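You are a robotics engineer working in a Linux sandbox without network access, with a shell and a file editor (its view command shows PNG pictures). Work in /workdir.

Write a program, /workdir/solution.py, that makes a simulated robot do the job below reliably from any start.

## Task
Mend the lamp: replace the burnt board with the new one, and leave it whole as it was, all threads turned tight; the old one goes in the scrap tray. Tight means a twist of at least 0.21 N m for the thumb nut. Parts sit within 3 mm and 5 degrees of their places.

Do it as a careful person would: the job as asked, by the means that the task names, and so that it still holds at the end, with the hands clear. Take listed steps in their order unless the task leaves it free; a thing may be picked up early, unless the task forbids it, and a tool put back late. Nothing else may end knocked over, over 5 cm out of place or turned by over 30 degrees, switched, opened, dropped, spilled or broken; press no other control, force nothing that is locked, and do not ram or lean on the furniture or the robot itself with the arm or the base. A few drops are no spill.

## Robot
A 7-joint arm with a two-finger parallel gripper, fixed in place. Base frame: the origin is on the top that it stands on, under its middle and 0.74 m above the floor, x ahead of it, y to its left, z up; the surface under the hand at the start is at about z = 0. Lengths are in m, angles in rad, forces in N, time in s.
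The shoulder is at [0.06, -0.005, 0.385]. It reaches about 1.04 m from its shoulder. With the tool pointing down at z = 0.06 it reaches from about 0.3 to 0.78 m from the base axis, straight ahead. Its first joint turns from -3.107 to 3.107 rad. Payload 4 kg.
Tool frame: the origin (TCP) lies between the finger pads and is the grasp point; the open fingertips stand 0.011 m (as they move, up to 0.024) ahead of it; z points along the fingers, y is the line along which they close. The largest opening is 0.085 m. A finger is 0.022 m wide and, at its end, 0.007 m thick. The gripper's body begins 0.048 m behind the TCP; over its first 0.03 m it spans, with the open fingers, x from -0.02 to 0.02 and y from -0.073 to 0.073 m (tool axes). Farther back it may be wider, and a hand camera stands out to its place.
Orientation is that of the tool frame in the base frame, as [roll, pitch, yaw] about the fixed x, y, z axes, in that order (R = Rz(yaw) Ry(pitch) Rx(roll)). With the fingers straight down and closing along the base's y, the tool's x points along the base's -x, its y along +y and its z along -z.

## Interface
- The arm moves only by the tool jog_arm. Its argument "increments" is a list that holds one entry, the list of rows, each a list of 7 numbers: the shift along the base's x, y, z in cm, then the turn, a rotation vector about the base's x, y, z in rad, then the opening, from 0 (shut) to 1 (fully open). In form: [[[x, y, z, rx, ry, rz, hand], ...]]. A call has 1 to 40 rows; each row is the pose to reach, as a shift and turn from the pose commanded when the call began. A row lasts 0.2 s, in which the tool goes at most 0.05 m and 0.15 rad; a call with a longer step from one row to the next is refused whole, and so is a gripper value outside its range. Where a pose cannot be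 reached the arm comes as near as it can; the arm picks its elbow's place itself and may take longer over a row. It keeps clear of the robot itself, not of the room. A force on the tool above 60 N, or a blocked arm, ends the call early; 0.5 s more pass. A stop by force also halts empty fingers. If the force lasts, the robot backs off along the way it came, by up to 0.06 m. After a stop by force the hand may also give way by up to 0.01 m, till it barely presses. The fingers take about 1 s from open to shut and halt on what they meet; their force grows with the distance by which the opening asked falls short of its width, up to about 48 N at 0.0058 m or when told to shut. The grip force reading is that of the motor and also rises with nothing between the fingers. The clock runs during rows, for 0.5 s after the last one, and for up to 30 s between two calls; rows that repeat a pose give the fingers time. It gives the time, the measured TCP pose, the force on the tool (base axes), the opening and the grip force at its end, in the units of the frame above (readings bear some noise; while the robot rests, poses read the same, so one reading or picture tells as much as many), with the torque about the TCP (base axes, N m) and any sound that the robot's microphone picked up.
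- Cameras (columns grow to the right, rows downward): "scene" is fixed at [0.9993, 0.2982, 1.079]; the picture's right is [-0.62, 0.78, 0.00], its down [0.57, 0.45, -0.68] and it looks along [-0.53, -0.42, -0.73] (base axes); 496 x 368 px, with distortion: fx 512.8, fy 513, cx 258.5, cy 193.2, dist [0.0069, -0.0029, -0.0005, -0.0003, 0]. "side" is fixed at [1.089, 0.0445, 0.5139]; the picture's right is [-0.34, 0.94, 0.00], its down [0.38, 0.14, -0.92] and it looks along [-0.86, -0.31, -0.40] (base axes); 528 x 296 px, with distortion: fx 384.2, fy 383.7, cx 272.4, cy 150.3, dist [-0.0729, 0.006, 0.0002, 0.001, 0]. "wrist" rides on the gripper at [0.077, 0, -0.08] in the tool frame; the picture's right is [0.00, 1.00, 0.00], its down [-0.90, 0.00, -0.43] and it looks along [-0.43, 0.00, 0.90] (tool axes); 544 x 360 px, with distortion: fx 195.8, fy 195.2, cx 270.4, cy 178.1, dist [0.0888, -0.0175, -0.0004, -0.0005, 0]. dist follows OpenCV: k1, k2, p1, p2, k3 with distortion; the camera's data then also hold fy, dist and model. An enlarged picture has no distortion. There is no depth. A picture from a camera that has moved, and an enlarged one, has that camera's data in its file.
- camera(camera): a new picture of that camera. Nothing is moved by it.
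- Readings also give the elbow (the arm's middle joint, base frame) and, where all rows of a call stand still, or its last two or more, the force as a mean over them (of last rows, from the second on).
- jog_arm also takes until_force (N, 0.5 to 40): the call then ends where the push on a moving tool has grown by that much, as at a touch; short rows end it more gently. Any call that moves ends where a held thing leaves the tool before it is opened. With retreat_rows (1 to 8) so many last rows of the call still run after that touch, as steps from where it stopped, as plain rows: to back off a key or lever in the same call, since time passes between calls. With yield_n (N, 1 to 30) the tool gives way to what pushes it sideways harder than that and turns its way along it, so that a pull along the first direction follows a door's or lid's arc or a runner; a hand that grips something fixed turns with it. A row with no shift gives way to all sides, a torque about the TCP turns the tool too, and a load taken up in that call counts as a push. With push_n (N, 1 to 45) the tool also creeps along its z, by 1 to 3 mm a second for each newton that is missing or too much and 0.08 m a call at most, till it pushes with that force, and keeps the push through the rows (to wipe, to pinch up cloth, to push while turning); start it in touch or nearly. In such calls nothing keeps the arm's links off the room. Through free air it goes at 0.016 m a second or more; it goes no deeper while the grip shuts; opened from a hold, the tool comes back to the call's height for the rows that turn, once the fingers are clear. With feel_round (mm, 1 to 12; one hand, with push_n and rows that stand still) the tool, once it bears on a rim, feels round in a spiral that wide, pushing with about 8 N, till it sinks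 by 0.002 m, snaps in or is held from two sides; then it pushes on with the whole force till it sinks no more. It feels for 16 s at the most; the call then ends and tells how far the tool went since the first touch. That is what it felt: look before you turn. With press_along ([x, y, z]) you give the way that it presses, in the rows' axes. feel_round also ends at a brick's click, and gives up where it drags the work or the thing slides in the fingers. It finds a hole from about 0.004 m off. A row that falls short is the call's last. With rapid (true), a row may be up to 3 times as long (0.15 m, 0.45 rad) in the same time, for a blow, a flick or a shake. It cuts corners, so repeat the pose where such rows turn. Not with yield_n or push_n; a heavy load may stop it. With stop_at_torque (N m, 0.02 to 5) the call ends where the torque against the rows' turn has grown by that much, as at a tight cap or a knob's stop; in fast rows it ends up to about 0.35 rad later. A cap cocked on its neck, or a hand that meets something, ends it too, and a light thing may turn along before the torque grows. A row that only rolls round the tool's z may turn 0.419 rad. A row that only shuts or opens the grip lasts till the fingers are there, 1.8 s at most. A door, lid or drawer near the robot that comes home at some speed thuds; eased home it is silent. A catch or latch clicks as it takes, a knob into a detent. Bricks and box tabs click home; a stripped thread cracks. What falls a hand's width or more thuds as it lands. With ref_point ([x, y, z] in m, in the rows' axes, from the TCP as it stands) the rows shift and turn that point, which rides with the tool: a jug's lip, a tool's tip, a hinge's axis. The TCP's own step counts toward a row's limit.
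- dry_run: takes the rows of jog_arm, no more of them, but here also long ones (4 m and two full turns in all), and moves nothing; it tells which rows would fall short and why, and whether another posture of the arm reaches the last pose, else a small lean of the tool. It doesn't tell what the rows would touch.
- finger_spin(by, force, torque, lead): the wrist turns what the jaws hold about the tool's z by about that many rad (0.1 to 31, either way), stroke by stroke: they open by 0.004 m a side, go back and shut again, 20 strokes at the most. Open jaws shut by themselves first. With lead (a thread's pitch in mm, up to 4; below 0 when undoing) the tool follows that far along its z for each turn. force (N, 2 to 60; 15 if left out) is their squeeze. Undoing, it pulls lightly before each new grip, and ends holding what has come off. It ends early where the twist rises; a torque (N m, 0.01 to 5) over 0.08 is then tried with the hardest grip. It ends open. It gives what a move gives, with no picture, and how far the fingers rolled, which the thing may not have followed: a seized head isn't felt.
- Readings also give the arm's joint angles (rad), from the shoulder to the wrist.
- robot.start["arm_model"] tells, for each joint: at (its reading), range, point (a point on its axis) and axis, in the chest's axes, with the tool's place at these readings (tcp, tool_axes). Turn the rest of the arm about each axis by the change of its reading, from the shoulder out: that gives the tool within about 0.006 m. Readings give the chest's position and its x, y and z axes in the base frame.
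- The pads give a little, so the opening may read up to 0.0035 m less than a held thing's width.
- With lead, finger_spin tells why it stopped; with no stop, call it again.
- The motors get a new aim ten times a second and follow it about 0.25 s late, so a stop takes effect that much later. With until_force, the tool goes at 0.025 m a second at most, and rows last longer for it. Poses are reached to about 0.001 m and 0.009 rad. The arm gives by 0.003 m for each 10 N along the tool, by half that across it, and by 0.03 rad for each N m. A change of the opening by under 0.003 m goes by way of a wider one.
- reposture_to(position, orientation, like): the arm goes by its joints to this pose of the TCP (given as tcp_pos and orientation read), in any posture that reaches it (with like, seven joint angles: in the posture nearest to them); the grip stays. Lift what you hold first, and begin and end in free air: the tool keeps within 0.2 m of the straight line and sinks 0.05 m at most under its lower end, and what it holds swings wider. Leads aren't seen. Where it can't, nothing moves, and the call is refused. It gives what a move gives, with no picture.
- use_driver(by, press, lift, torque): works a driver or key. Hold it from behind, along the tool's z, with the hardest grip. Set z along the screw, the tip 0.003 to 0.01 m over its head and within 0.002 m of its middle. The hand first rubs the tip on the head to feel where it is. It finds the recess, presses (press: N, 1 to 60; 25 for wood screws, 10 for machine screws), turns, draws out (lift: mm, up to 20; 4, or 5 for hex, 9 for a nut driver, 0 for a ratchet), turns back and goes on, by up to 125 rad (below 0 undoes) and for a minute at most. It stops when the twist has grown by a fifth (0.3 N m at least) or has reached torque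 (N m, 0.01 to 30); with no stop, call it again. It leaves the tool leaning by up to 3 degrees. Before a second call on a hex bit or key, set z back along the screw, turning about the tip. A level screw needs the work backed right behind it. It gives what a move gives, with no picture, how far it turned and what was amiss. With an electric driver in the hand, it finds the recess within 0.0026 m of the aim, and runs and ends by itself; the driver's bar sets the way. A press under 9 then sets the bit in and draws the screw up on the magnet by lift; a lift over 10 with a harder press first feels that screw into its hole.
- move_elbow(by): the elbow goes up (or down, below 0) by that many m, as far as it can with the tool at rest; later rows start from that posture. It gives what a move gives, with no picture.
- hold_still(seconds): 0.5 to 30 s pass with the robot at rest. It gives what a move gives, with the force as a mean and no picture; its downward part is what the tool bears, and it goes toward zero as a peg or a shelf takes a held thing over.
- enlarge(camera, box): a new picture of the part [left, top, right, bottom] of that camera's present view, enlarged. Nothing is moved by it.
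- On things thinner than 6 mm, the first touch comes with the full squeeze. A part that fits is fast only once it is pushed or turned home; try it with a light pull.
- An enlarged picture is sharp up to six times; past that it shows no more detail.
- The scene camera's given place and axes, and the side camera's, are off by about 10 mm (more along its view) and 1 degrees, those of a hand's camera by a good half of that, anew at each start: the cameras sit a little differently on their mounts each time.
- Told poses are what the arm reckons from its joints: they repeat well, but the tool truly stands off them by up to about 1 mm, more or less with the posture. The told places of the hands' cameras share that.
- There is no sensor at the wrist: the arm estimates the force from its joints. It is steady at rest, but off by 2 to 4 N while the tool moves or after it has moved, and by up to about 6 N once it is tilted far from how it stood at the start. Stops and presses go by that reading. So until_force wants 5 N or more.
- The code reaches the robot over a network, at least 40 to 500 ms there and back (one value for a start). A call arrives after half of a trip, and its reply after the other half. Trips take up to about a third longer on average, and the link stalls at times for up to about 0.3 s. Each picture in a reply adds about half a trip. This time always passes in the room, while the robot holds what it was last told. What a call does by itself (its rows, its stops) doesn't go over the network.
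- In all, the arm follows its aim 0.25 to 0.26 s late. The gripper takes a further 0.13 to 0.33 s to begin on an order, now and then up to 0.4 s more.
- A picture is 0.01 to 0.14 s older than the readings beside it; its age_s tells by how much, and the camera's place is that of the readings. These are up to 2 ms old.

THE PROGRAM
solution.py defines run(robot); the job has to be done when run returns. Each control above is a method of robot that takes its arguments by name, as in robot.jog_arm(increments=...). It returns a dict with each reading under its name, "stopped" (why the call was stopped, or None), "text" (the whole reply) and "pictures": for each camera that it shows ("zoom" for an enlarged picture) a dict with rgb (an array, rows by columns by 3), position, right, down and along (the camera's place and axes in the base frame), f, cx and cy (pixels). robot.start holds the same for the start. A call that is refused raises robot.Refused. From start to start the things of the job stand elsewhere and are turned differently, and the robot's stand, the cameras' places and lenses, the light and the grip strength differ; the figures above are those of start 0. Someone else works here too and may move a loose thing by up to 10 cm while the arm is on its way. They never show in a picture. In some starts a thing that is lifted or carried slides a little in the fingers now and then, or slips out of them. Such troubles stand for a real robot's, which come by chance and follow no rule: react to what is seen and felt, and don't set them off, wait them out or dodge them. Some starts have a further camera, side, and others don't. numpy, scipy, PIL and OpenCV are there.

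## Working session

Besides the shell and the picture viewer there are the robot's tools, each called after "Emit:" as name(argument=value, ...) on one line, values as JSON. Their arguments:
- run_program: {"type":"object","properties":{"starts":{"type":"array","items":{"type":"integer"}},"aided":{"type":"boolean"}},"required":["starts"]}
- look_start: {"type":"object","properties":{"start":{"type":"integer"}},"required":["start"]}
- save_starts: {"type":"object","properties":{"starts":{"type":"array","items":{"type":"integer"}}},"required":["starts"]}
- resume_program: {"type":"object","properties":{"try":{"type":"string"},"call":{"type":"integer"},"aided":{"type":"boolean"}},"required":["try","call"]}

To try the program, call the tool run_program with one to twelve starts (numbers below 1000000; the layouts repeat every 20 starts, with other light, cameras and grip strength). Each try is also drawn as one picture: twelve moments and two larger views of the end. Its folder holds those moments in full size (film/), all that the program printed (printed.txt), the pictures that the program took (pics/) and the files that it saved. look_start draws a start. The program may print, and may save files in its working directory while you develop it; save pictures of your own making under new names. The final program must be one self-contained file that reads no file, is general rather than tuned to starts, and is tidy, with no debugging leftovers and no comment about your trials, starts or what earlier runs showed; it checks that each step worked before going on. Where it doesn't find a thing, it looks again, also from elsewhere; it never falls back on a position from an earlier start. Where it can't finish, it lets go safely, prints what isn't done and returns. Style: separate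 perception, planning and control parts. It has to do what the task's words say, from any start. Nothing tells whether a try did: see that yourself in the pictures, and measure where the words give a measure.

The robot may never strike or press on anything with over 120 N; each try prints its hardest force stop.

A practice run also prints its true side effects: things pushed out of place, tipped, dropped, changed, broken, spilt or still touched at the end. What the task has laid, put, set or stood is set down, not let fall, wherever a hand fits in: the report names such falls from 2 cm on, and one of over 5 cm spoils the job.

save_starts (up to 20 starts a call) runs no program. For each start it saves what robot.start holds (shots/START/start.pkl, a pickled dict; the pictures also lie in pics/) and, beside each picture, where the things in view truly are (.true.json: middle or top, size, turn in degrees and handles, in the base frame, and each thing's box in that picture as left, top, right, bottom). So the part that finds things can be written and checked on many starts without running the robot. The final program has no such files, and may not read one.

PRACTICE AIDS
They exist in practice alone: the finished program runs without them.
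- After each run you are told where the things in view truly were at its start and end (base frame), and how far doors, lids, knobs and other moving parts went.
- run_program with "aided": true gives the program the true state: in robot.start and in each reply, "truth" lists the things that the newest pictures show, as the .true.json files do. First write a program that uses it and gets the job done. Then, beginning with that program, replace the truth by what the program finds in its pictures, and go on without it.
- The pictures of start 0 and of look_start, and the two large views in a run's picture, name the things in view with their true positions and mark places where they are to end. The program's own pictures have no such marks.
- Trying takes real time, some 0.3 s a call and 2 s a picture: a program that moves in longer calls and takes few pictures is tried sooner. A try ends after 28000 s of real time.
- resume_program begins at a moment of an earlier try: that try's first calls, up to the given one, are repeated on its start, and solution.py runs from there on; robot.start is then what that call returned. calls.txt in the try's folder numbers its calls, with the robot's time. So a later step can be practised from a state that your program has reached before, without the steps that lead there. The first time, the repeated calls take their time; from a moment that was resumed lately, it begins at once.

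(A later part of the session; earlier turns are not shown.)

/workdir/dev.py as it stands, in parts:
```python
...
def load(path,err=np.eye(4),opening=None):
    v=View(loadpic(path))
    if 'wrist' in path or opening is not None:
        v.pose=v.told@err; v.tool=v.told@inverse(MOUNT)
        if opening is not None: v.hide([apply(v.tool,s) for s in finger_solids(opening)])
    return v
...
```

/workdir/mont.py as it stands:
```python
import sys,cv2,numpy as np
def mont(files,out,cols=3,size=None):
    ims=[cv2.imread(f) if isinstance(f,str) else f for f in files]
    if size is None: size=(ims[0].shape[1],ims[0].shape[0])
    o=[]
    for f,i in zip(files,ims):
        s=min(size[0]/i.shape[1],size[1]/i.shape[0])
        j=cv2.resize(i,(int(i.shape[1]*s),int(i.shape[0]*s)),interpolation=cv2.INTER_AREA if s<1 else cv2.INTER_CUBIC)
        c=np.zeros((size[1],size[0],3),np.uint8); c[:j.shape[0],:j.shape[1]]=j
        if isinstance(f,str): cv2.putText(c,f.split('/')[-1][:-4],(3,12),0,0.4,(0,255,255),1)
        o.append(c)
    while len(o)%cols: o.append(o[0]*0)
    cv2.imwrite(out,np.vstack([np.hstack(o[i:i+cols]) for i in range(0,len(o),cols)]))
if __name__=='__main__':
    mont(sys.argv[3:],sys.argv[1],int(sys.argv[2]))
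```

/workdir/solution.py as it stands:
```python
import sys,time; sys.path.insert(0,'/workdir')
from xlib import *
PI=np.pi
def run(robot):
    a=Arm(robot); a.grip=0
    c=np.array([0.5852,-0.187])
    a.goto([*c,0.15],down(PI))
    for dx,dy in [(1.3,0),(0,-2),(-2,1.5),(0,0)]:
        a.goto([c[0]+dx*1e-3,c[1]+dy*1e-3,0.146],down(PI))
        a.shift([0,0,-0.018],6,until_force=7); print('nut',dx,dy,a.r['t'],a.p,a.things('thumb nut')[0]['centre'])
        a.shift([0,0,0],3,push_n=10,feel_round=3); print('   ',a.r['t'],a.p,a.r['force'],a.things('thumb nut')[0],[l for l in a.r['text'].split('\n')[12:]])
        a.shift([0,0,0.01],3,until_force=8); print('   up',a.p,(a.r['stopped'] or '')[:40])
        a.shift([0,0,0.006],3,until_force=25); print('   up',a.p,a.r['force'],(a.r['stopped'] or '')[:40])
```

```bash
cd /workdir; cat src/00_head.py src/10_models.py
```

```text
"""Mend the UV lamp: take it apart, swap the burnt board for the new one and build it up again.

Perception fits wire models of the parts to the wrist camera's pictures, planning picks grasps,
parking places and paths, control moves the arm, and the job strings the steps together.
Lengths are in metres and angles in radians; a pose is a 4 x 4 matrix in the base frame.
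"""
import itertools

import cv2
import numpy as np
from scipy import ndimage
from scipy.spatial.transform import Rotation

MM = 0.001
DEG = np.pi / 180
X, Y, Z = np.eye(3)


class Trouble(Exception):
    """A step did not work out and may be tried again."""


class GiveUp(Exception):
    """The job cannot be finished."""


# ======================================================================================
# Geometry
# ======================================================================================

def turn(vector):
    return cv2.Rodrigues(np.asarray(vector, float))[0]


def turn_between(start, end):
    """The rotation vector, in base axes, that takes one pose's axes to another's."""
    return Rotation.from_matrix(end[:3, :3] @ start[:3, :3].T).as_rotvec()


def pose(position=(0, 0, 0), rotation=np.eye(3)):
    result = np.eye(4)
    result[:3, :3], result[:3, 3] = rotation, position
    return result


def flat_pose(x, y, z, yaw):
    return pose((x, y, z), turn(Z * yaw))


def inverse(p):
    return pose(-p[:3, :3].T @ p[:3, 3], p[:3, :3].T)


def apply(p, points):
    return np.asarray(points) @ p[:3, :3].T + p[:3, 3]


def shifted(p, shift):
    return pose(p[:3, 3] + shift, p[:3, :3])


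def at_height(p, z):
    return shifted(p, Z * (z - p[2, 3]))


def turned(p, vector, about=None):
    """The pose turned about base axes through a point (its own origin unless given)."""
    about = p[:3, 3] if about is None else np.asarray(about)
    rotation = turn(vector)
    return pose(about + rotation @ (p[:3, 3] - about), rotation @ p[:3, :3])


def nudged(p, twist):
    """The pose shifted by twist[:3] and turned by twist[3:], both in its own axes."""
    return p @ pose(twist[:3], turn(twist[3:6]))


def unit(vector):
    return np.asarray(vector, float) / max(np.linalg.norm(vector), 1e-12)


def wrap(angle):
    return (angle + np.pi) % (2 * np.pi) - np.pi


def bearing(vector):
    return float(np.arctan2(vector[1], vector[0]))


def heading(angle):
    return np.array([np.cos(angle), np.sin(angle), 0.0])


def angle_between(a, b):
    return float(np.arccos(np.clip(unit(a) @ unit(b), -1, 1)))


def distance(a, b):
    return float(np.linalg.norm(a[:3, 3] - b[:3, 3]))


def box_corners(low, high):
    return np.array(list(itertools.product(*zip(low, high))), float)


def box_points(low, high, step):
    """A lattice that fills a box."""
    axes = [np.linspace(a, b, int(np.ceil(abs(b - a) / step)) + 1) for a, b in zip(low, high)]
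    return np.stack(np.meshgrid(*axes, indexing="ij"), -1).reshape(-1, 3)


def hand_pose(position, yaw, lean=0.0):
    """Fingers down, the camera's side towards yaw, the fingertips leaning that way by lean."""
    return pose(position, turn(Z * yaw) @ turn(-Y * lean) @ np.diag([1.0, -1.0, -1.0]))


# ======================================================================================
# The things: the lamp's parts and the hand
# ======================================================================================

BASE_SIZE = np.array([0.21, 0.09, 0.055])
STUD_X, STUD_TOP = 0.085, 0.115
PIN_X, PIN_TOP = 0.054, 0.063
TRAY_SIZE, TRAY_FLOOR = np.array([0.19, 0.11, 0.03]), 0.004
THREAD_PITCH = 1 * MM
TIGHT_TORQUE = 0.21
FULL_OPENING = 0.085


class Wires:
    """Points along a thing's edges, each with its tangent and the normals of its two faces."""

    def __init__(self):
        self.rows = np.zeros((0, 4, 3))

    def line(self, start, end, face, other_face, step=4 * MM):
        start, end = np.asarray(start, float), np.asarray(end, float)
        count = max(2, int(np.linalg.norm(end - start) / step))
        shares = (np.arange(count) + 1) / (count + 1)
        rows = [(start + s * (end - start), unit(end - start), face, other_face) for s in shares]
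        self.rows = np.concatenate([self.rows, rows])
        return self

    def box(self, low, high):
        bounds = np.array([low, high], float)
        for along, a, b in ((0, 1, 2), (1, 2, 0), (2, 0, 1)):
            for i, j in itertools.product((0, 1), repeat=2):
                ends = bounds.copy()
                ends[:, a], ends[:, b] = bounds[i, a], bounds[j, b]
                faces = np.eye(3)[a] * (2 * i - 1), np.eye(3)[b] * (2 * j - 1)
                self.line(*ends, *faces, step=6 * MM if along == 0 else 2.5 * MM)
        return self

    def ring(self, centre, radius, face, count, rim=False):
        """A circle round z: the rim of a cylinder, or else the mouth of a hole."""
        spokes = [heading(a) for a in np.arange(count) * 2 * np.pi / count]
        rows = [(np.add(centre, radius * s), np.cross(Z, s), face, s if rim else face) for s in spokes]
        self.rows = np.concatenate([self.rows, rows])
        return self

    def frame(self, half_x, half_y, z, face):
        """A rectangle drawn on a face."""
        corners = np.array([(1, 1), (-1, 1), (-1, -1), (1, -1), (1, 1)]) * (half_x, half_y)
        for a, b in zip(corners, corners[1:]):
            self.line((*a, z), (*b, z), face, face, step=6 * MM if a[1] == b[1] else 2.5 * MM)
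        return self


class Shape:
    """A kind of part, about the middle of its box: x along its length, z up."""

    def __init__(self, size, tint, wires, solids=None):
        self.size, self.tint, self.wires = np.array(size), tint, wires.rows
        self.half = self.size / 2
        self.solids = solids or [box_corners(-self.half, self.half)]
        self.corners = np.concatenate(self.solids)
        self.body = box_points(-self.half, self.half, 0.012)
        self.round = size[0] == size[1]


def bar_shape(size, tint, hole_x, hole_radius, opening=None):
    """A bar with a hole near each end and perhaps an oblong opening between them."""
    half = np.array(size) / 2
    wires = Wires().box(-half, half)
    for face in (-1, 1):
        for end in (-1, 1):
            wires.ring((end * hole_x, 0, face * half[2]), hole_radius, face * Z, 10)
        if opening:
            wires.frame(*opening, face * half[2], face * Z)
    return Shape(size, tint, wires)


def shield_shape():
    """A plate with a skirt down each long side."""
    size, plate, skirt = np.array([0.21, 0.058, 0.014]), 4 * MM, 4 * MM
    half = size / 2
    under = half[2] - plate
    wires = Wires()
    for s in (-1, 1):
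        for z, face in ((half[2], Z), (-half[2], -Z)):
            wires.line((-half[0], s * half[1], z), (half[0], s * half[1], z), face, s * Y, step=6 * MM)
        for z, face in ((half[2], Z), (under, -Z)):
            inner = half[1] - skirt
            wires.line((s * half[0], -inner, z), (s * half[0], inner, z), face, s * X, step=2.5 * MM)
            wires.ring((s * STUD_X, 0, z), 4 * MM, face, 10)
    solids = [box_corners((-half[0], -half[1], under), half)]
    solids += [box_corners((-half[0], s * (half[1] - skirt), -half[2]), (half[0], s * half[1], under)) for s in (-1, 1)]
    return Shape(size, "amber", wires, solids)


def nut_shape():
    """A knurled head on a short collar."""
    head, collar, top, neck = 13.7 * MM, 7 * MM, 10 * MM, -3 * MM
    wires = Wires().ring(top * Z, head, Z, 28, rim=True).ring(neck * Z, head, -Z, 28, rim=True)
    wires.ring(top * Z, 3 * MM, Z, 12)
    spokes = np.array([heading(a) for a in np.arange(16) * np.pi / 8])
    solids = [np.concatenate([spokes * r + Z * z for z in span]) for r, span in ((head, (neck, top)), (collar, (-top, neck)))]
    return Shape((0.028, 0.028, 0.02), "black", wires, solids)


BOARD = bar_shape((0.13, 0.036, 0.018), "copper", PIN_X, 3.2 * MM)
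REFLECTOR = bar_shape((0.196, 0.048, 0.014), "metal", STUD_X, 4 * MM, (0.06, 0.0115))
WINDOW = bar_shape((0.196, 0.048, 0.012), "blue", STUD_X, 4 * MM, (0.06, 0.015))
SHIELD = shield_shape()
NUT = nut_shape()

# Height of each part's middle in the lamp as built.
SEAT_HEIGHT = {BOARD: 0.064, REFLECTOR: 0.080, WINDOW: 0.093, SHIELD: 0.096, NUT: 0.113}


def fingertip_reach(opening):
    """How far the fingertips stand ahead of the TCP; they swing forward as the fingers close."""
    swing = opening / 0.1143 - 0.094
    return 0.011 + 0.055 * (np.sqrt(1 - swing ** 2) - 0.76)


def finger_solids(opening):
    """Convex pieces, in the tool frame, that cover the fingers and the palm."""
    gap, tip = opening / 2, fingertip_reach(opening)
    solids = [box_corners((-0.02, -0.035, -0.1), (0.02, 0.035, -0.056))]
    for side in (np.array([1, 1, 1]), np.array([1, -1, 1])):
        pad = box_corners((-0.011, gap, tip - 0.04), (0.011, gap + 0.007, tip))
        backing = box_corners((-0.011, gap + 0.004, tip - 0.04), (0.011, gap + 0.014, tip - 0.012))
        joint = box_corners((-0.016, gap + 0.001, tip - 0.055), (0.016, gap + 0.022, tip - 0.043))
        knuckle = box_corners((-0.02, 0.01, -0.1), (0.02, 0.06, -0.075))
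        solids += [np.concatenate([pad, backing]) * side, np.concatenate([joint, knuckle]) * side]
    return solids
```

```bash
cd /workdir; cat src/20_vision.py; cat dev.py; cat build.py
```

```text
# ======================================================================================
# Perception: pictures and edge fitting
# ======================================================================================

def sample(image, pixels):
    """The image's values at (column, row) positions of any leading shape, interpolated."""
    flat = np.nan_to_num(pixels.reshape(-1, 2), nan=-1.0).astype(np.float32)
    count = len(flat)
    grid = np.resize(flat, (count // 1024 + 1, 1024, 2))
    values = cv2.remap(image, grid, None, cv2.INTER_LINEAR, borderMode=cv2.BORDER_CONSTANT)
    return values.reshape(-1, *image.shape[2:])[:count].reshape(pixels.shape[:-1] + image.shape[2:])


class View:
    """One picture with its camera. told is the camera's pose as reported, pose the best estimate."""

    def __init__(self, picture):
        self.rgb = picture["rgb"].astype(np.float32)
        self.focal = np.array([picture["f"], picture.get("fy", picture["f"])])
        self.centre = np.array([picture["cx"], picture["cy"]])
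        self.dist = np.array(picture.get("dist", np.zeros(5)), float)
        axes = np.array([picture["right"], picture["down"], picture["along"]]).T
        self.told = pose(picture["position"], Rotation.from_matrix(axes).as_matrix())
        self.pose = self.told
        self.tool = None
        self.open = np.ones(self.rgb.shape[:2], np.float32)
        self.maps = {}

    def project(self, points, camera=None):
        """Pixels of base-frame points; points behind or far beside the camera fall off the picture."""
        camera = self.pose if camera is None else camera
        local = (np.asarray(points) - camera[:3, 3]) @ camera[:3, :3]
        depth = np.maximum(local[..., 2], 1e-3)
        x, y = local[..., 0] / depth, local[..., 1] / depth
        square = np.minimum(x * x + y * y, 3.0)
        k1, k2, p1, p2, k3 = self.dist
        radial = 1 + square * (k1 + square * (k2 + square * k3))
        u = x * radial + 2 * p1 * x * y + p2 * (square + 2 * x * x)
        v = y * radial + p1 * (square + 2 * y * y) + 2 * p2 * x * y
        pixels = np.clip(np.stack([u, v], -1) * self.focal + self.centre, -5000, 5000)
        return np.where(local[..., 2:] > 1e-3, pixels, -5000.0)

    def rays(self, pixels):
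        """Directions, in the base frame, in which these pixels look."""
        matrix = np.array([[self.focal[0], 0, self.centre[0]], [0, self.focal[1], self.centre[1]], [0, 0, 1]])
        flat = cv2.undistortPoints(np.asarray(pixels, float).reshape(-1, 1, 2), matrix, self.dist)[:, 0]
        return np.column_stack([flat, np.ones(len(flat))]) @ self.pose[:3, :3].T

    def on_level(self, pixels, z):
        """Where the pixels' rays meet a level plane."""
        rays, eye = self.rays(pixels), self.pose[:3, 3]
        return eye + rays * ((z - eye[2]) / np.minimum(rays[:, 2], -1e-3))[:, None]

    def paint(self, solids):
        """The mask of convex solids, given by their corners in the base frame."""
        mask = np.zeros(self.rgb.shape[:2], np.uint8)
        for corners in solids:
            pairs = np.array(list(itertools.combinations(corners, 2))) if len(corners) <= 16 else None
            points = corners if pairs is None else np.concatenate([corners, pairs.mean(1)])
            ahead = (points - self.pose[:3, 3]) @ self.pose[:3, 2] > 5 * MM
            if ahead.sum() >= 3:
                hull = cv2.convexHull(np.round(self.project(points[ahead]) * 8).astype(np.int32))
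                cv2.fillConvexPoly(mask, hull, 1, shift=3)
        return mask

    def hide(self, solids, margin=3):
        mask = cv2.dilate(self.paint(solids), np.ones((2 * margin + 1,) * 2, np.uint8))
        self.open = self.open * (1 - mask)

    def shows(self, pixels):
        return sample(self.open, pixels) > 0.99


# The mix of red, green and blue that rises from a part's surroundings into the part.
TINT_MIX = {"amber": (1, -0.3, -0.7), "copper": (1, -0.2, -0.8), "blue": (-1, 0.2, 0.8), "red": (1, -0.8, -0.2)}


def visible_wires(shape, place, view, camera=None):
    """The wire points that face the camera: their indices, pixels, normals and whether they are outline.

    The normals lie in the picture; on the outline they point away from the part.
    """
    camera = view.pose if camera is None else camera
    points, tangents, faces, others = shape.wires.transpose(1, 0, 2)
    sight = apply(inverse(place), camera[:3, 3]) - points
    sight /= np.linalg.norm(sight, axis=1, keepdims=True)
    facing, other_facing = (sight * faces).sum(1), (sight * others).sum(1)
    outline = (facing > 0) != (other_facing > 0)
    index = np.flatnonzero(outline | (np.minimum(facing, other_facing) > 0.25))
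    pixels, along, out = (view.project(apply(place, points[index] + step), camera)
                          for step in (0, MM * tangents[index], MM * (faces + others)[index]))
    along -= pixels
    normals = along[:, ::-1] * (1, -1) / np.maximum(np.linalg.norm(along, axis=1, keepdims=True), 1e-6)
    normals *= np.where(((out - pixels) * normals).sum(1) < 0, -1, 1)[:, None]
    shown = view.shows(pixels + 2 * normals) & view.shows(pixels - 2 * normals)
    return index[shown], pixels[shown], normals[shown], outline[index][shown]


def search_edges(view, shape, pixels, normals, outline, reach):
    """For each wire point, the offset along its normal to the likeliest edge, and that edge's contrast."""
    step = 0.5
    offsets = np.arange(-reach - 1, reach + 1.01, step)
    spots = pixels[:, None] + offsets[None, :, None] * normals[:, None]
    colours = sample(view.rgb, spots)
    slope = colours[:, 2:] - colours[:, :-2]
    contrast = np.linalg.norm(slope, axis=2)
    if shape.tint in TINT_MIX:
        inward = -slope @ np.array(TINT_MIX[shape.tint], np.float32)
        contrast = np.where(outline[:, None], contrast * np.clip(0.25 + 3 * inward / (contrast + 2), 0.25, 1), contrast)
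    shown = view.shows(spots)
    contrast = contrast * (shown[:, 2:] & shown[:, :-2])
    before, middle, after = contrast[:, :-2], contrast[:, 1:-1], contrast[:, 2:]
    offsets = offsets[2:-2]
    peaks = np.sqrt(middle) * ((middle >= before) & (middle >= after)) * np.exp(-0.5 * (offsets / reach) ** 2)
    rows, best = np.arange(len(pixels)), peaks.argmax(1)
    a, b, c = before[rows, best], middle[rows, best], after[rows, best]
    fine = np.clip(0.5 * (a - c) / np.minimum(a - 2 * b + c, -1e-3), -0.5, 0.5)
    return offsets[best] + step * fine, b * (peaks[rows, best] > 0)


def fit_edges(scene, spread, reaches):
    """Finds the parameters that lay the wire models on the pictures' edges.

    scene(parameters) lists (view, camera pose, shape, shape's pose); the parameters start at zero and
    are expected within spread. Returns them with the share of the outline that lies on an edge.
    """
    spread = np.asarray(spread, float)
    scaled, support = np.zeros(len(spread)), 0.0
    for reach in reaches:
        matches, hits = [], []
        for number, (view, camera, shape, place) in enumerate(scene(scaled * spread)):
            index, pixels, normals, outline = visible_wires(shape, place, view, camera)
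            if len(index):
                offset, contrast = search_edges(view, shape, pixels, normals, outline, reach)
                weight = np.clip((contrast - 3) / 12, 0, 1) * np.where(outline, 1.0, 0.4)
                matches.append((number, shape.wires[index, 0], normals, (pixels * normals).sum(1) + offset, weight))
                hits.append(((np.abs(offset) < 1) & (contrast > 6))[outline])
        if not matches:
            return scaled * spread, 0.0
        hits = np.concatenate(hits)
        support = hits.sum() / max(len(hits), 12)

        def misfit(values):
            items = scene(values * spread)
            return np.concatenate([(items[n][0].project(apply(items[n][3], points), items[n][1]) * normals).sum(1) - goal
                                   for n, points, normals, goal, _ in matches])

        weights = np.concatenate([match[4] for match in matches])
        residual = misfit(scaled)
        slopes = np.stack([(misfit(scaled + 1e-3 * e) - residual) / 1e-3 for e in np.eye(len(scaled))], 1)
        change = np.zeros(len(scaled))
        for softness in np.geomspace(reach, max(0.25 * reach, 0.4), 5):
            trust = weights / (1 + ((residual + slopes @ change) / softness) ** 2) ** 2
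            weighted = slopes * trust[:, None]
            change = -np.linalg.solve(weighted.T @ slopes + np.eye(len(scaled)), weighted.T @ residual + scaled)
        scaled = scaled + change
    return scaled * spread, float(support)


def fit_pose(shape, guess, views, spread, reaches=(6, 4, 3, 2, 2)):
    """Refines a part's pose; spread says how far it may shift along and turn about its own axes."""
    twist, support = fit_edges(lambda t: [(v, v.pose, shape, nudged(guess, t)) for v in views], spread, reaches)
    return nudged(guess, twist), support


def calibrate(views, lamp, mount_error):
    """The closed lamp's pose and the wrist camera's error on its mount, from views all round it."""
    def unpack(values):
        return nudged(lamp, np.r_[values[:3], 0, 0, values[3]]), nudged(mount_error, values[4:])

    def scene(values):
        place, error = unpack(values)
        things = [(SHIELD, place @ pose(Z * SEAT_HEIGHT[SHIELD]))]
        things += [(NUT, place @ pose((s * STUD_X, 0, SEAT_HEIGHT[NUT]))) for s in (-1, 1)]
        return [(view, view.told @ error, *thing) for view in views for thing in things]

    spread = [0.02, 0.02, 0.3 * MM, 5 * DEG] + [6 * MM] * 3 + [0.7 * DEG] * 3
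    values, support = fit_edges(scene, spread, (12, 10, 8, 6, 4, 3, 2, 2, 1.5))
    return (*unpack(values), support)


import subprocess,json,pickle,glob,os,time
subprocess.run(['python3','/workdir/build.py','/workdir/tmp/core.py'])
import sys; sys.path.insert(0,'/workdir/tmp')
from core import *
from mont import mont
np.set_printoptions(precision=4,suppress=True,linewidth=180)
MOUNT=pose((0.077,0,-0.08),Rotation.from_matrix(np.array([[0,1,0],[-0.9021,0,-0.4315],[-0.4315,0,0.9021]]).T).as_matrix())
def loadpic(path):
    d=json.load(open(path[:-4]+'.json')); d['rgb']=cv2.imread(path)[:,:,::-1].copy(); return d
def load(path,err=np.eye(4),opening=None):
    v=View(loadpic(path))
    if 'wrist' in path or opening is not None:
        v.pose=v.told@err; v.tool=v.told@inverse(MOUNT)
        if opening is not None: v.hide([apply(v.tool,s) for s in finger_solids(opening)])
    return v
def draw(v,things,k=2,shade=True):
    im=v.rgb[:,:,::-1].copy()
    if shade: im=im*(0.6+0.4*v.open[:,:,None])+np.array([40,0,40])*(1-v.open[:,:,None])
    im=cv2.resize(np.clip(im,0,255).astype(np.uint8),None,fx=k,fy=k,interpolation=cv2.INTER_CUBIC)
    for sh,pl in things:
        idx,px,n,o=visible_wires(sh,pl,v)
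        for p,oo in zip(px,o): cv2.circle(im,tuple(int(round(c)) for c in ((p+0.5)*k-0.5)*8),8,(0,255,0) if oo else (255,255,0),-1,cv2.LINE_AA,3)
    return im
def desc(p):
    return 'p=%s yaw=%.2f tilt=%.2f'%(np.round(p[:3,3]*1000,2),bearing(p[:3,0])/DEG,angle_between(p[:3,2],Z)/DEG)
def twist(p): return np.r_[p[:3,3]*1000,Rotation.from_matrix(p[:3,:3]).as_rotvec()/DEG].round(2)
import glob,sys
dev='--dev' in sys.argv
src=''.join(open(f).read() for f in sorted(glob.glob('/workdir/src/*.py')) if dev or 'dev' not in f)
out=[a for a in sys.argv[1:] if not a.startswith('--')]
open(out[0] if out else '/workdir/solution.py','w').write(src.rstrip()+'\n')
```

```bash
cd /workdir; cat xlib.py; cat t1.py; echo ------; cat t2.py; echo -----; cat t3.py; ls runs; ls tmp | head -50
```

```text
import numpy as np, cv2
from scipy.spatial.transform import Rotation as Rot
np.set_printoptions(precision=4, suppress=True, linewidth=200)
def Rz(a): return Rot.from_rotvec([0,0,a]).as_matrix()
def Ry(a): return Rot.from_rotvec([0,a,0]).as_matrix()
def Rx(a): return Rot.from_rotvec([a,0,0]).as_matrix()
DOWN=np.diag([-1.,1,-1])
def down(yaw,tilt=0): return Rz(yaw)@Ry(-tilt)@DOWN
class Arm:
    def __init__(s,robot):
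        s.robot=robot; s.take(robot.start); s.grip=min(1,robot.start['gripper_width']/0.085); s.truth=robot.start.get('truth')
    def take(s,r):
        s.r=r
        if 'truth' in r: s.truth=r['truth']
        if 'tcp_pos' in r:
            s.p=np.array(r['tcp_pos']); s.R=Rot.from_euler('xyz',r['orientation']).as_matrix(); s.q=np.array(r['joint angles'])
        return r
    def show(s,tag=''):
        r=s.r
        extra=[l for l in r['text'].split('\n') if l.split(':')[0] not in ('t','tcp_pos','orientation','force','moment','gripper_width','grip_force','joint angles','elbow','chest position','chest axes',"joints allow a turn about the tool's z of")]
        print(tag,'t',r['t'],'p',r['tcp_pos'],'o',r['orientation'],'F',r['force'],'M',r['moment'],'w',r['gripper_width'],'g',r['grip_force'],'q',r['joint angles'],'stop',r['stopped'],extra)
    def rows(s,p,R,step=0.04,rstep=0.13,grip=None,hold=0):
        d=np.array(p)-s.p; w=Rot.from_matrix(R@s.R.T).as_rotvec()
        n=int(max(1,np.ceil(np.linalg.norm(d)/step),np.ceil(np.linalg.norm(w)/rstep)))
        g=s.grip if grip is None else grip
        rows=[[*(100*d*k/n),*(w*k/n),g] for k in range(1,n+1)]
        return [[float(x) for x in r] for r in rows+[rows[-1]]*hold]
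    def move(s,p,R=None,step=0.04,grip=None,hold=0,**kw):
        if R is None: R=s.R
        if grip is not None: s.grip=grip
        return s.take(s.robot.jog_arm(increments=[s.rows(p,R,step,hold=hold)],**kw))
    def goto(s,p,R=None,step=0.04,grip=None):
        if R is None: R=s.R
        s.move(p,R,step,grip,hold=1)
        return s.move(p,R,step,hold=1)
    def shift(s,d,n=1,hold=0,**kw):
        rows=[[*(100*np.array(d)*k/n),0,0,0,s.grip] for k in range(1,n+1)]
        rows=[[float(x) for x in r] for r in rows+[rows[-1]]*hold]
        return s.take(s.robot.jog_arm(increments=[rows],**kw))
    def hand(s,g,hold=1):
        s.grip=g
        return s.take(s.robot.jog_arm(increments=[[[0,0,0,0,0,0,g]]*(1+hold)]))
    def pic(s,c='wrist'):
        r=s.take(s.robot.camera(camera=c)); return r['pictures'][c]
    def zoom(s,c,box):
        r=s.take(s.robot.enlarge(camera=c,box=[int(b) for b in box])); return r['pictures']['zoom']
    def zoom_at(s,c,P,half=30):
        cam=s.robot.start['pictures'][c]
        d=np.array(P)-cam['position']; u=cam['cx']+cam['f']*d@cam['right']/(d@cam['along']); v=cam['cy']+cam['f']*d@cam['down']/(d@cam['along'])
        h,w=cam['rgb'].shape[:2]
        return s.zoom(c,[max(0,u-half*1.4),max(0,v-half),min(w,u+half*1.4),min(h,v+half)])
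    def things(s,name): return [t for t in s.truth if t['name']==name]
    def tell(s,*names):
        for t in s.truth or []:
            if not names or t['name'] in names: print('    ',t['name'],t.get('centre'),t['yaw'],t.get('tilt'),{k:v for k,v in t.items() if k not in ('name','centre','yaw','tilt','size','foot_top_z','box')})

class Kin:
    def __init__(s,start):
        m=start['arm_model']; C=np.array(start['chest axes']).T; c=np.array(start['chest position'])
        s.at=np.array(m['at']); s.range=np.array(m['range'])
        s.pt=np.array(m['point'])@C.T+c; s.ax=np.array(m['axis'])@C.T; s.ax/=np.linalg.norm(s.ax,axis=1)[:,None]
        s.tcp=C@np.array(m['tcp'])+c; s.tR=Rot.from_matrix(C@np.array(m['tool_axes']).T).as_matrix()
    def fk(s,q):
        R=np.eye(3); t=np.zeros(3); pts=[]; axs=[]
        Rs=Rot.from_rotvec(s.ax*(np.array(q)-s.at)[:,None]).as_matrix()
        for i in range(7):
            pts.append(R@s.pt[i]+t); axs.append(R@s.ax[i])
            t=t+R@(s.pt[i]-Rs[i]@s.pt[i]); R=R@Rs[i]
        return R@s.tcp+t,R@s.tR,np.array(pts),np.array(axs)
    def ik(s,p,R):
        w=p-0.3095*R[:,2]-s.pt[1]
        az=np.arctan2(w[1],w[0]); 
        q=np.array([az,0.6,0,1.6,0,1.0,0.]); 
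        p0,R0,_,_=s.fk(q); x=R0.T@R[:,0]; q[6]=np.arctan2(x[1],x[0])*np.sign(s.ax[6]@s.tR[:,2])
        for it in range(60):
            p0,R0,pts,axs=s.fk(q)
            e=np.r_[p-p0,0.3*Rot.from_matrix(R@R0.T).as_rotvec()]
            if np.linalg.norm(e)<1e-4: return q
            J=np.vstack([np.cross(axs,p0-pts).T,0.3*axs.T]); J[:,2]=0
            dq=J.T@np.linalg.solve(J@J.T+1e-4*np.eye(6),e)
            q=q+dq*min(1,0.4/np.abs(dq).max())
        return None

def roll(a,ang,dz=0,step=0.41,**kw):
    n=int(np.ceil(abs(ang)/step))
    rows=[[0,0,float(100*dz*k/n),0,0,float(-ang*k/n),a.grip] for k in range(1,n+1)]
    return a.take(a.robot.jog_arm(increments=[rows],**kw))
def repo(a,K,p,R):
    p=np.array(p); q=K.ik(p,R)
    a.take(a.robot.reposture_to(position=p.tolist(),orientation=Rot.from_matrix(R).as_euler('xyz').tolist(),like=q.tolist()))
def brief(a,tag):
    r=a.r; print(tag,'t',r['t'],'p',r['tcp_pos'],'F',r['force'],'M',r['moment'],'w',r['gripper_width'],(r['stopped'] or '')[:70],[l[:200] for l in r['text'].split('\n') if 'sound' in l or 'heard' in l or 'felt' in l or 'since' in l])
from dev import *
P='runs/009_start0/pics/'
vs=[load(P+f'{n:03d}_wrist.png',opening=0.085) for n in (5,9,12,16,20)]
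t=time.time()
lamp,err,sup=calibrate(vs,flat_pose(0.503,-0.185,0,0.02),np.eye(4))
print(desc(lamp),twist(err),sup,time.time()-t)
for sub in ([0,1,2,4],[1,2,4],[0,2,4],[2,3,4],[0,1]):
    l2,e2,s2=calibrate([vs[i] for i in sub],flat_pose(0.503,-0.185,0,0.02),np.eye(4)); print(sub,desc(l2),twist(e2),s2)
np.save('tmp/err0.npy',err)
vs=[load(P+f'{n:03d}_wrist.png',err,opening=0.085) for n in (9,12)]
th=[(SHIELD,lamp@pose(Z*0.096))]+[(NUT,lamp@pose((s*STUD_X,0,0.113))) for s in (-1,1)]
ims=[draw(v,th) for v in vs]
for n,sh,w in ((206,WINDOW,0.0646),(234,REFLECTOR,0.048),(259,BOARD,0.036),(183,SHIELD,0.058)):
    v=load(P+f'{n:03d}_wrist.png',err,w)
    p,s=fit_pose(sh,lamp@pose(Z*SEAT_HEIGHT[sh]),[v],[0.003]*3+[2*DEG]*3); print(n,desc(p),s)
    ims.append(draw(v,[(sh,p)]))
mont([i[:,200:900] for i in ims],'tmp/m.png',3)
------
from dev import *
P='runs/009_start0/pics/'; err=np.load('tmp/err0.npy')
def ortho(v,place,hx=0.125,hy=0.045,res=0.00016):
    xs=np.arange(-hx,hx,res); ys=np.arange(hy,-hy,-res)
    g=np.stack([*np.meshgrid(xs,ys),np.zeros((len(ys),len(xs)))],-1)
    im=np.clip(sample(v.rgb,v.project(apply(place,g.reshape(-1,3))).reshape(len(ys),len(xs),2))[:,:,::-1]*1.4,0,255).astype(np.uint8).copy()
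    for x in np.arange(-120,121,10):
        u=int((x*1e-3+hx)/res); cv2.line(im,(u,len(ys)//2-4),(u,len(ys)//2+4),(0,255,255),1); cv2.putText(im,str(x),(u-10,12),0,0.35,(0,255,255),1); cv2.line(im,(u,14),(u,22),(0,255,255),1)
    for y in np.arange(-40,41,5):
        w=int((hy-y*1e-3)/res)
        for x in (0.0,0.04):
            u=int((x+hx)/res); cv2.line(im,(u-4,w),(u+4,w),(0,255,255),1)
    return im
L=flat_pose(0.501,-0.1867,0,0.003)
ims=[]
v=load(P+'284_wrist.png',err); ims.append(ortho(v,L@pose(Z*0.055)))
v=load(P+'206_wrist.png',err); ims.append(ortho(v,L@pose(Z*0.099),hy=0.028))
v=load(P+'240_wrist.png',err,0.048); g=v.tool@inverse(hand_pose((0.5006,-0.187,0.0972),0))@L@pose(Z*0.08); p,s=fit_pose(REFLECTOR,g,[v],[0.002]*3+[1*DEG]*3); ims.append(ortho(v,p@pose(Z*0.007),hy=0.028))
v=load(P+'003_wrist.png'.replace('009_start0','004_start0') if False else 'runs/004_start0/pics/003_wrist.png',err,0.047); 
v=load(P+'009_wrist.png',err,0.085); p,s=fit_pose(BOARD,flat_pose(0.491,-0.325,0.009,53*DEG),[v,load(P+'012_wrist.png',err,0.085),load(P+'020_wrist.png',err,0.085)],[0.003,0.003,1e-4,1e-4,1e-4,2*DEG]); print(desc(p),s); ims.append(ortho(v,p@pose(Z*0.009),hy=0.022))
v=load(P+'259_wrist.png',err); ims.append(ortho(v,L@pose(Z*0.073),hy=0.022))
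cv2.imwrite('tmp/m.png',np.vstack(ims))
-----
from dev import *
ims=[]
for s in range(20):
    row=[]
    for c in ('wrist','scene'):
        im=cv2.imread(f'shots/{s}/pics/000_{c}.png')[:,:,::-1].astype(np.float32)
        im=cv2.GaussianBlur(im,(0,0),1.2)+4
        a=np.log(im[...,0]/im[...,1]); b=np.log(im[...,2]/im[...,1]); ok=im[...,1]>50
        H=np.histogram2d(a[ok],b[ok],bins=100,range=[[-.5,.5],[-.6,.4]])[0]; H=ndimage.gaussian_filter(H,1.2)
        pk=np.argwhere((H==ndimage.maximum_filter(H,5))&(H>H.max()*0.08)); pk=sorted(pk,key=lambda p:-H[tuple(p)])[:4]
        row.append(' '.join('(%.2f,%.2f|%d)'%(p[0]/100-.495,p[1]/100-.595,np.median(im[...,1][ok&(abs(a-(p[0]/100-.495))<.02)&(abs(b-(p[1]/100-.595))<.02)])) for p in pk))
    print(s,'W',row[0].ljust(70),'S',row[1])
mont([f'shots/{s}/pics/000_wrist.png' for s in range(20)],'tmp/m.png',5,(340,225))
002_start0
003_start0
004_start0
005_start0
006_start0
007_start0
008_start0
009_start0
010_start0
011_start0
012_start0
core.py
err0.npy
m.png
scene0.png
scene1.png
wrist0.png
wrist1.png
```

View /workdir/start0/pics/000_scene.png

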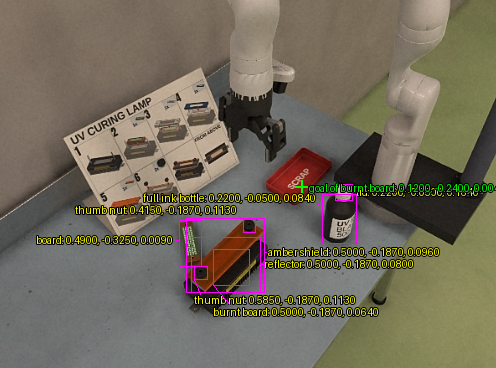

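View /workdir/start0/pics/000_wrist.png

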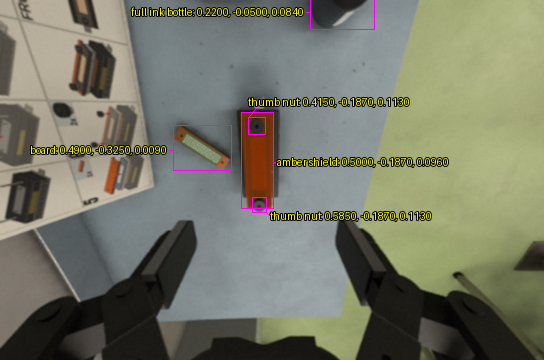

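```bash
cd /workdir; python3 -c "
from mont import mont
mont([f'shots/{s}/pics/000_scene.png' for s in range(20)],'tmp/m.png',5,(372,276))
mont([f'shots/{s}/pics/000_wrist.png' for s in range(20)],'tmp/m2.png',5,(372,246))
"
python3 - <<'E'
import json,glob,numpy as np
for s in range(20):
    T={}
    for f in glob.glob(f'/workdir/shots/{s}/pics/*.true.json'):
        d=json.load(open(f))
        d=d if isinstance(d,list) else d.get('things',d)
        for t in d: T.setdefault(t['name'],t)
    if s==0: print(list(T), T['board'])
    L=T['amber shield']; c=np.array(L['centre'][:2]); 
    print(s,'lamp',np.round(c,3),round(L['yaw']),' | '.join('%s %s %s'%(k[:6],np.round(v['centre'][:2],2),round(v['yaw'])) for k,v in T.items() if k in('board','scrap tray','full ink bottle') or 'leaf' in k or 'tray' in k))
E
```

```text
['board', 'reflector', 'lamp window', 'amber shield', 'thumb nut', 'burnt board', 'scrap', 'lid', 'full ink bottle'] {'name': 'board', 'centre': [0.49, -0.325, 0.009], 'size': [0.13, 0.036, 0.018], 'yaw': 53.0, 'tilt': 0, 'foot_top_z': [0.0, 0.018], 'box': [173, 125, 231, 170]}
0 lamp [ 0.5   -0.187] -180 board [ 0.49 -0.32] 53 | full i [ 0.22 -0.05] 173
1 lamp [0.327 0.38 ] 45 board [0.22 0.24] -29 | leafle [0.04 0.56] 53
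2 lamp [0.4   0.137] 0 board [0.16 0.25] 61 | leafle [0.36 0.48] 1
3 lamp [0.35  0.187] 0 board [-0.    0.26] 147 | full i [0.63 0.05] -7
4 lamp [ 0.55  -0.187] -180 board [ 0.91 -0.16] 86 | full i [ 0.27 -0.05] 173
5 lamp [0.521 0.257] -135 board [0.73 0.51] 168 | full i [0.23 0.16] -142 | scrap  [ 0.29 -0.05] -135 | leafle [0.78 0.13] -150
6 lamp [0.4   0.137] 0 board [0.3  0.33] -166 | leafle [0.44 0.51] -1 | full i [0.68 0.  ] -7
7 lamp [ 0.5   -0.187] -180 board [ 0.86 -0.33] -156 | leafle [ 0.42 -0.53] 170 | scrap  [ 0.12 -0.24] -180
8 lamp [0.469 0.238] 45 board [ 0.4  -0.04] -40
9 lamp [ 0.55  -0.187] -180 board [ 0.76 -0.12] -162 | full i [ 0.27 -0.05] 173
10 lamp [ 0.5   -0.163] 0 board [ 0.28 -0.1 ] -151 | leafle [0.4  0.12] -7
11 lamp [0.45  0.187] 0 board [0.03 0.3 ] -166 | leafle [0.42 0.5 ] 6
12 lamp [ 0.5   -0.163] 0 board [ 0.27 -0.23] 176
13 lamp [ 0.55  -0.187] -180 board [ 0.94 -0.2 ] 124 | leafle [ 0.44 -0.5 ] 177 | scrap  [ 0.17 -0.24] -180
14 lamp [0.469 0.238] 45 board [0.28 0.11] 156 | full i [0.76 0.34] 38 | leafle [0.26 0.46] 45
15 lamp [0.469 0.238] 45 board [ 0.3  -0.09] 103 | leafle [0.2  0.45] 33
16 lamp [0.257 0.451] 45 board [0.03 0.35] -68 | leafle [0.03 0.69] 55
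17 lamp [0.539 0.168] 45 board [0.32 0.07] -161 | leafle [0.39 0.48] 38
18 lamp [ 0.45  -0.187] -180 board [ 0.82 -0.16] 2 | full i [ 0.17 -0.05] 173
19 lamp [ 0.38  -0.115] -45 board [0.14 0.26] -95 | leafle [0.53 0.13] -56
```

View /workdir/tmp/m.png

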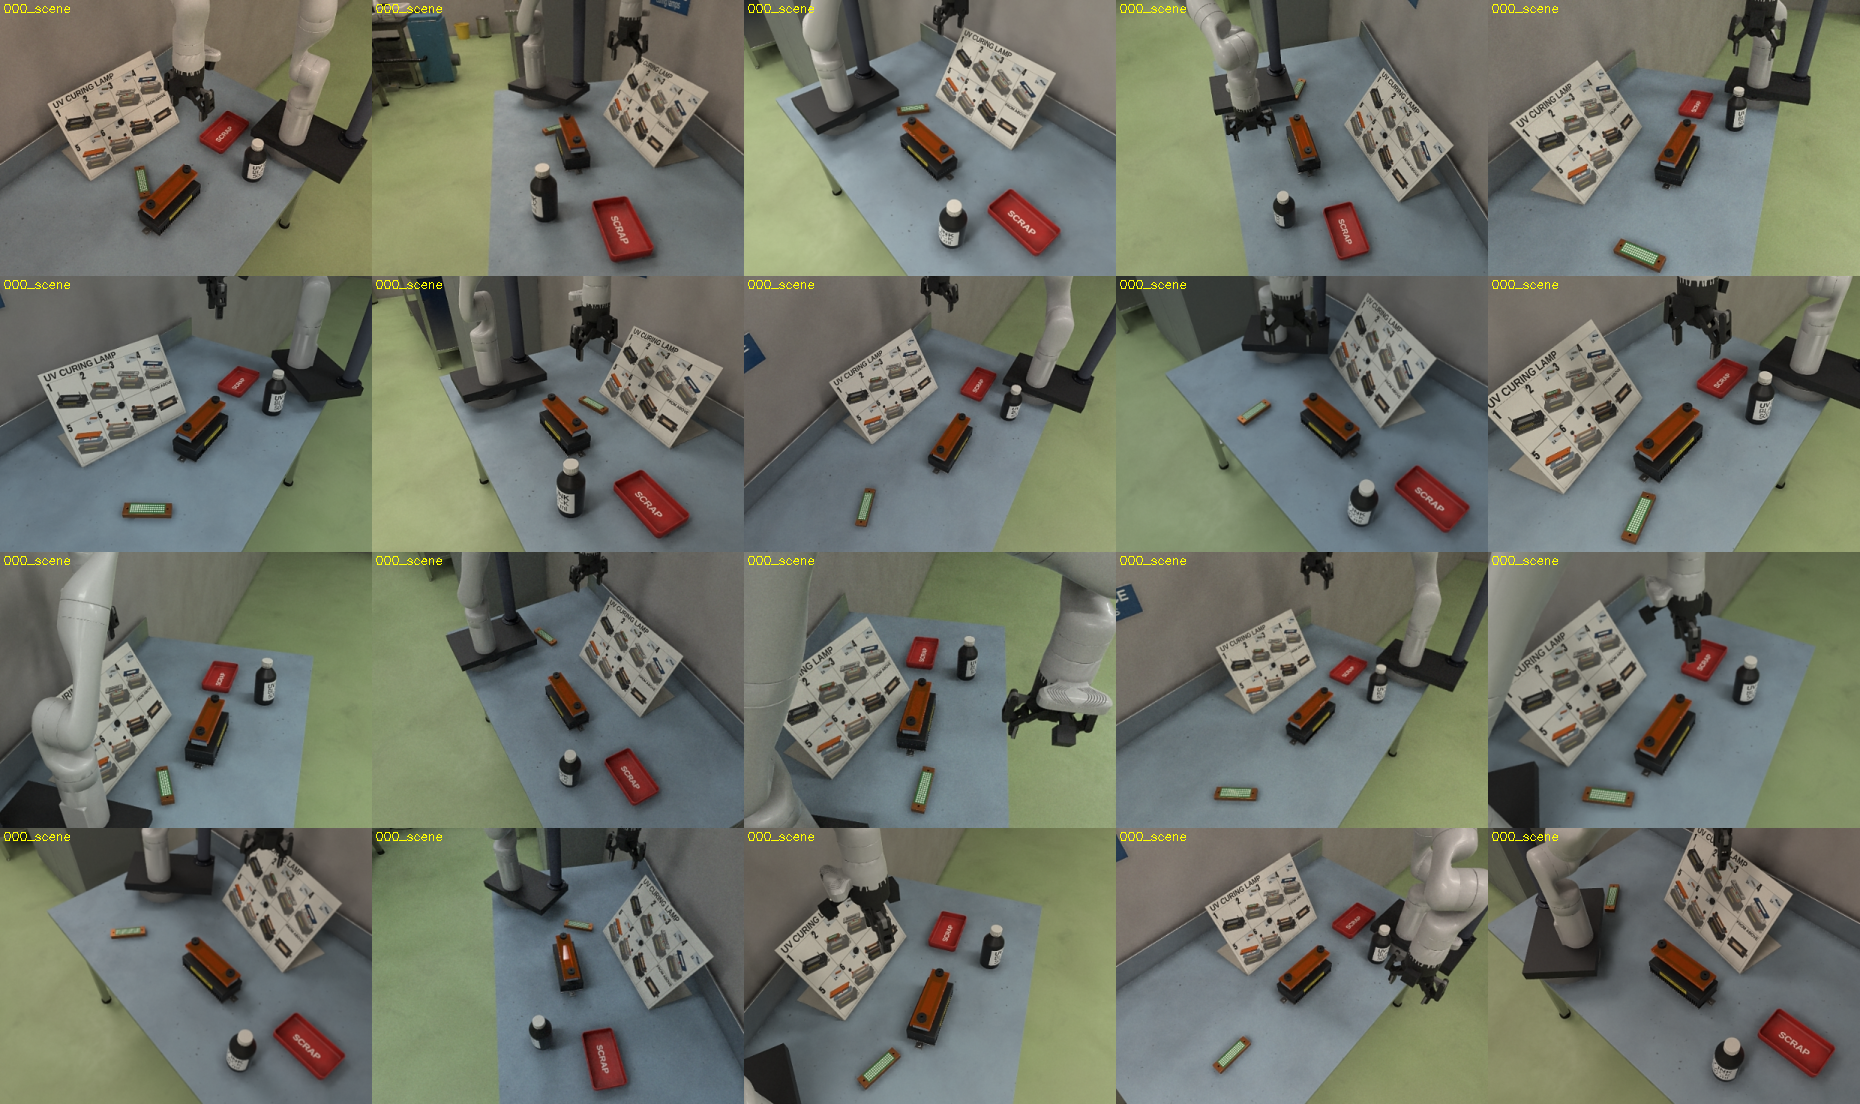

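```bash
cd /workdir; ls runs/009_start0/pics/*wrist.png | sed 's/.*\///;s/_wrist.png//' | tr '\n' ' '; python3 -c "
from mont import mont
import glob
f=sorted(glob.glob('runs/009_start0/pics/*wrist.png'))
f=f[-28:][::2]+f[5:6]
mont(f[:12],'tmp/m.png',4,(476,315))
"
```

```text
000 005 009 012 016 020 087 092 097 099 102 159 163 169 171 173 176 180 183 185 189 194 196 199 202 206 208 210 215 220 222 224 227 232 234 236 240 245 248 250 253 257 259 261 266 271 273 275 278 284 
```

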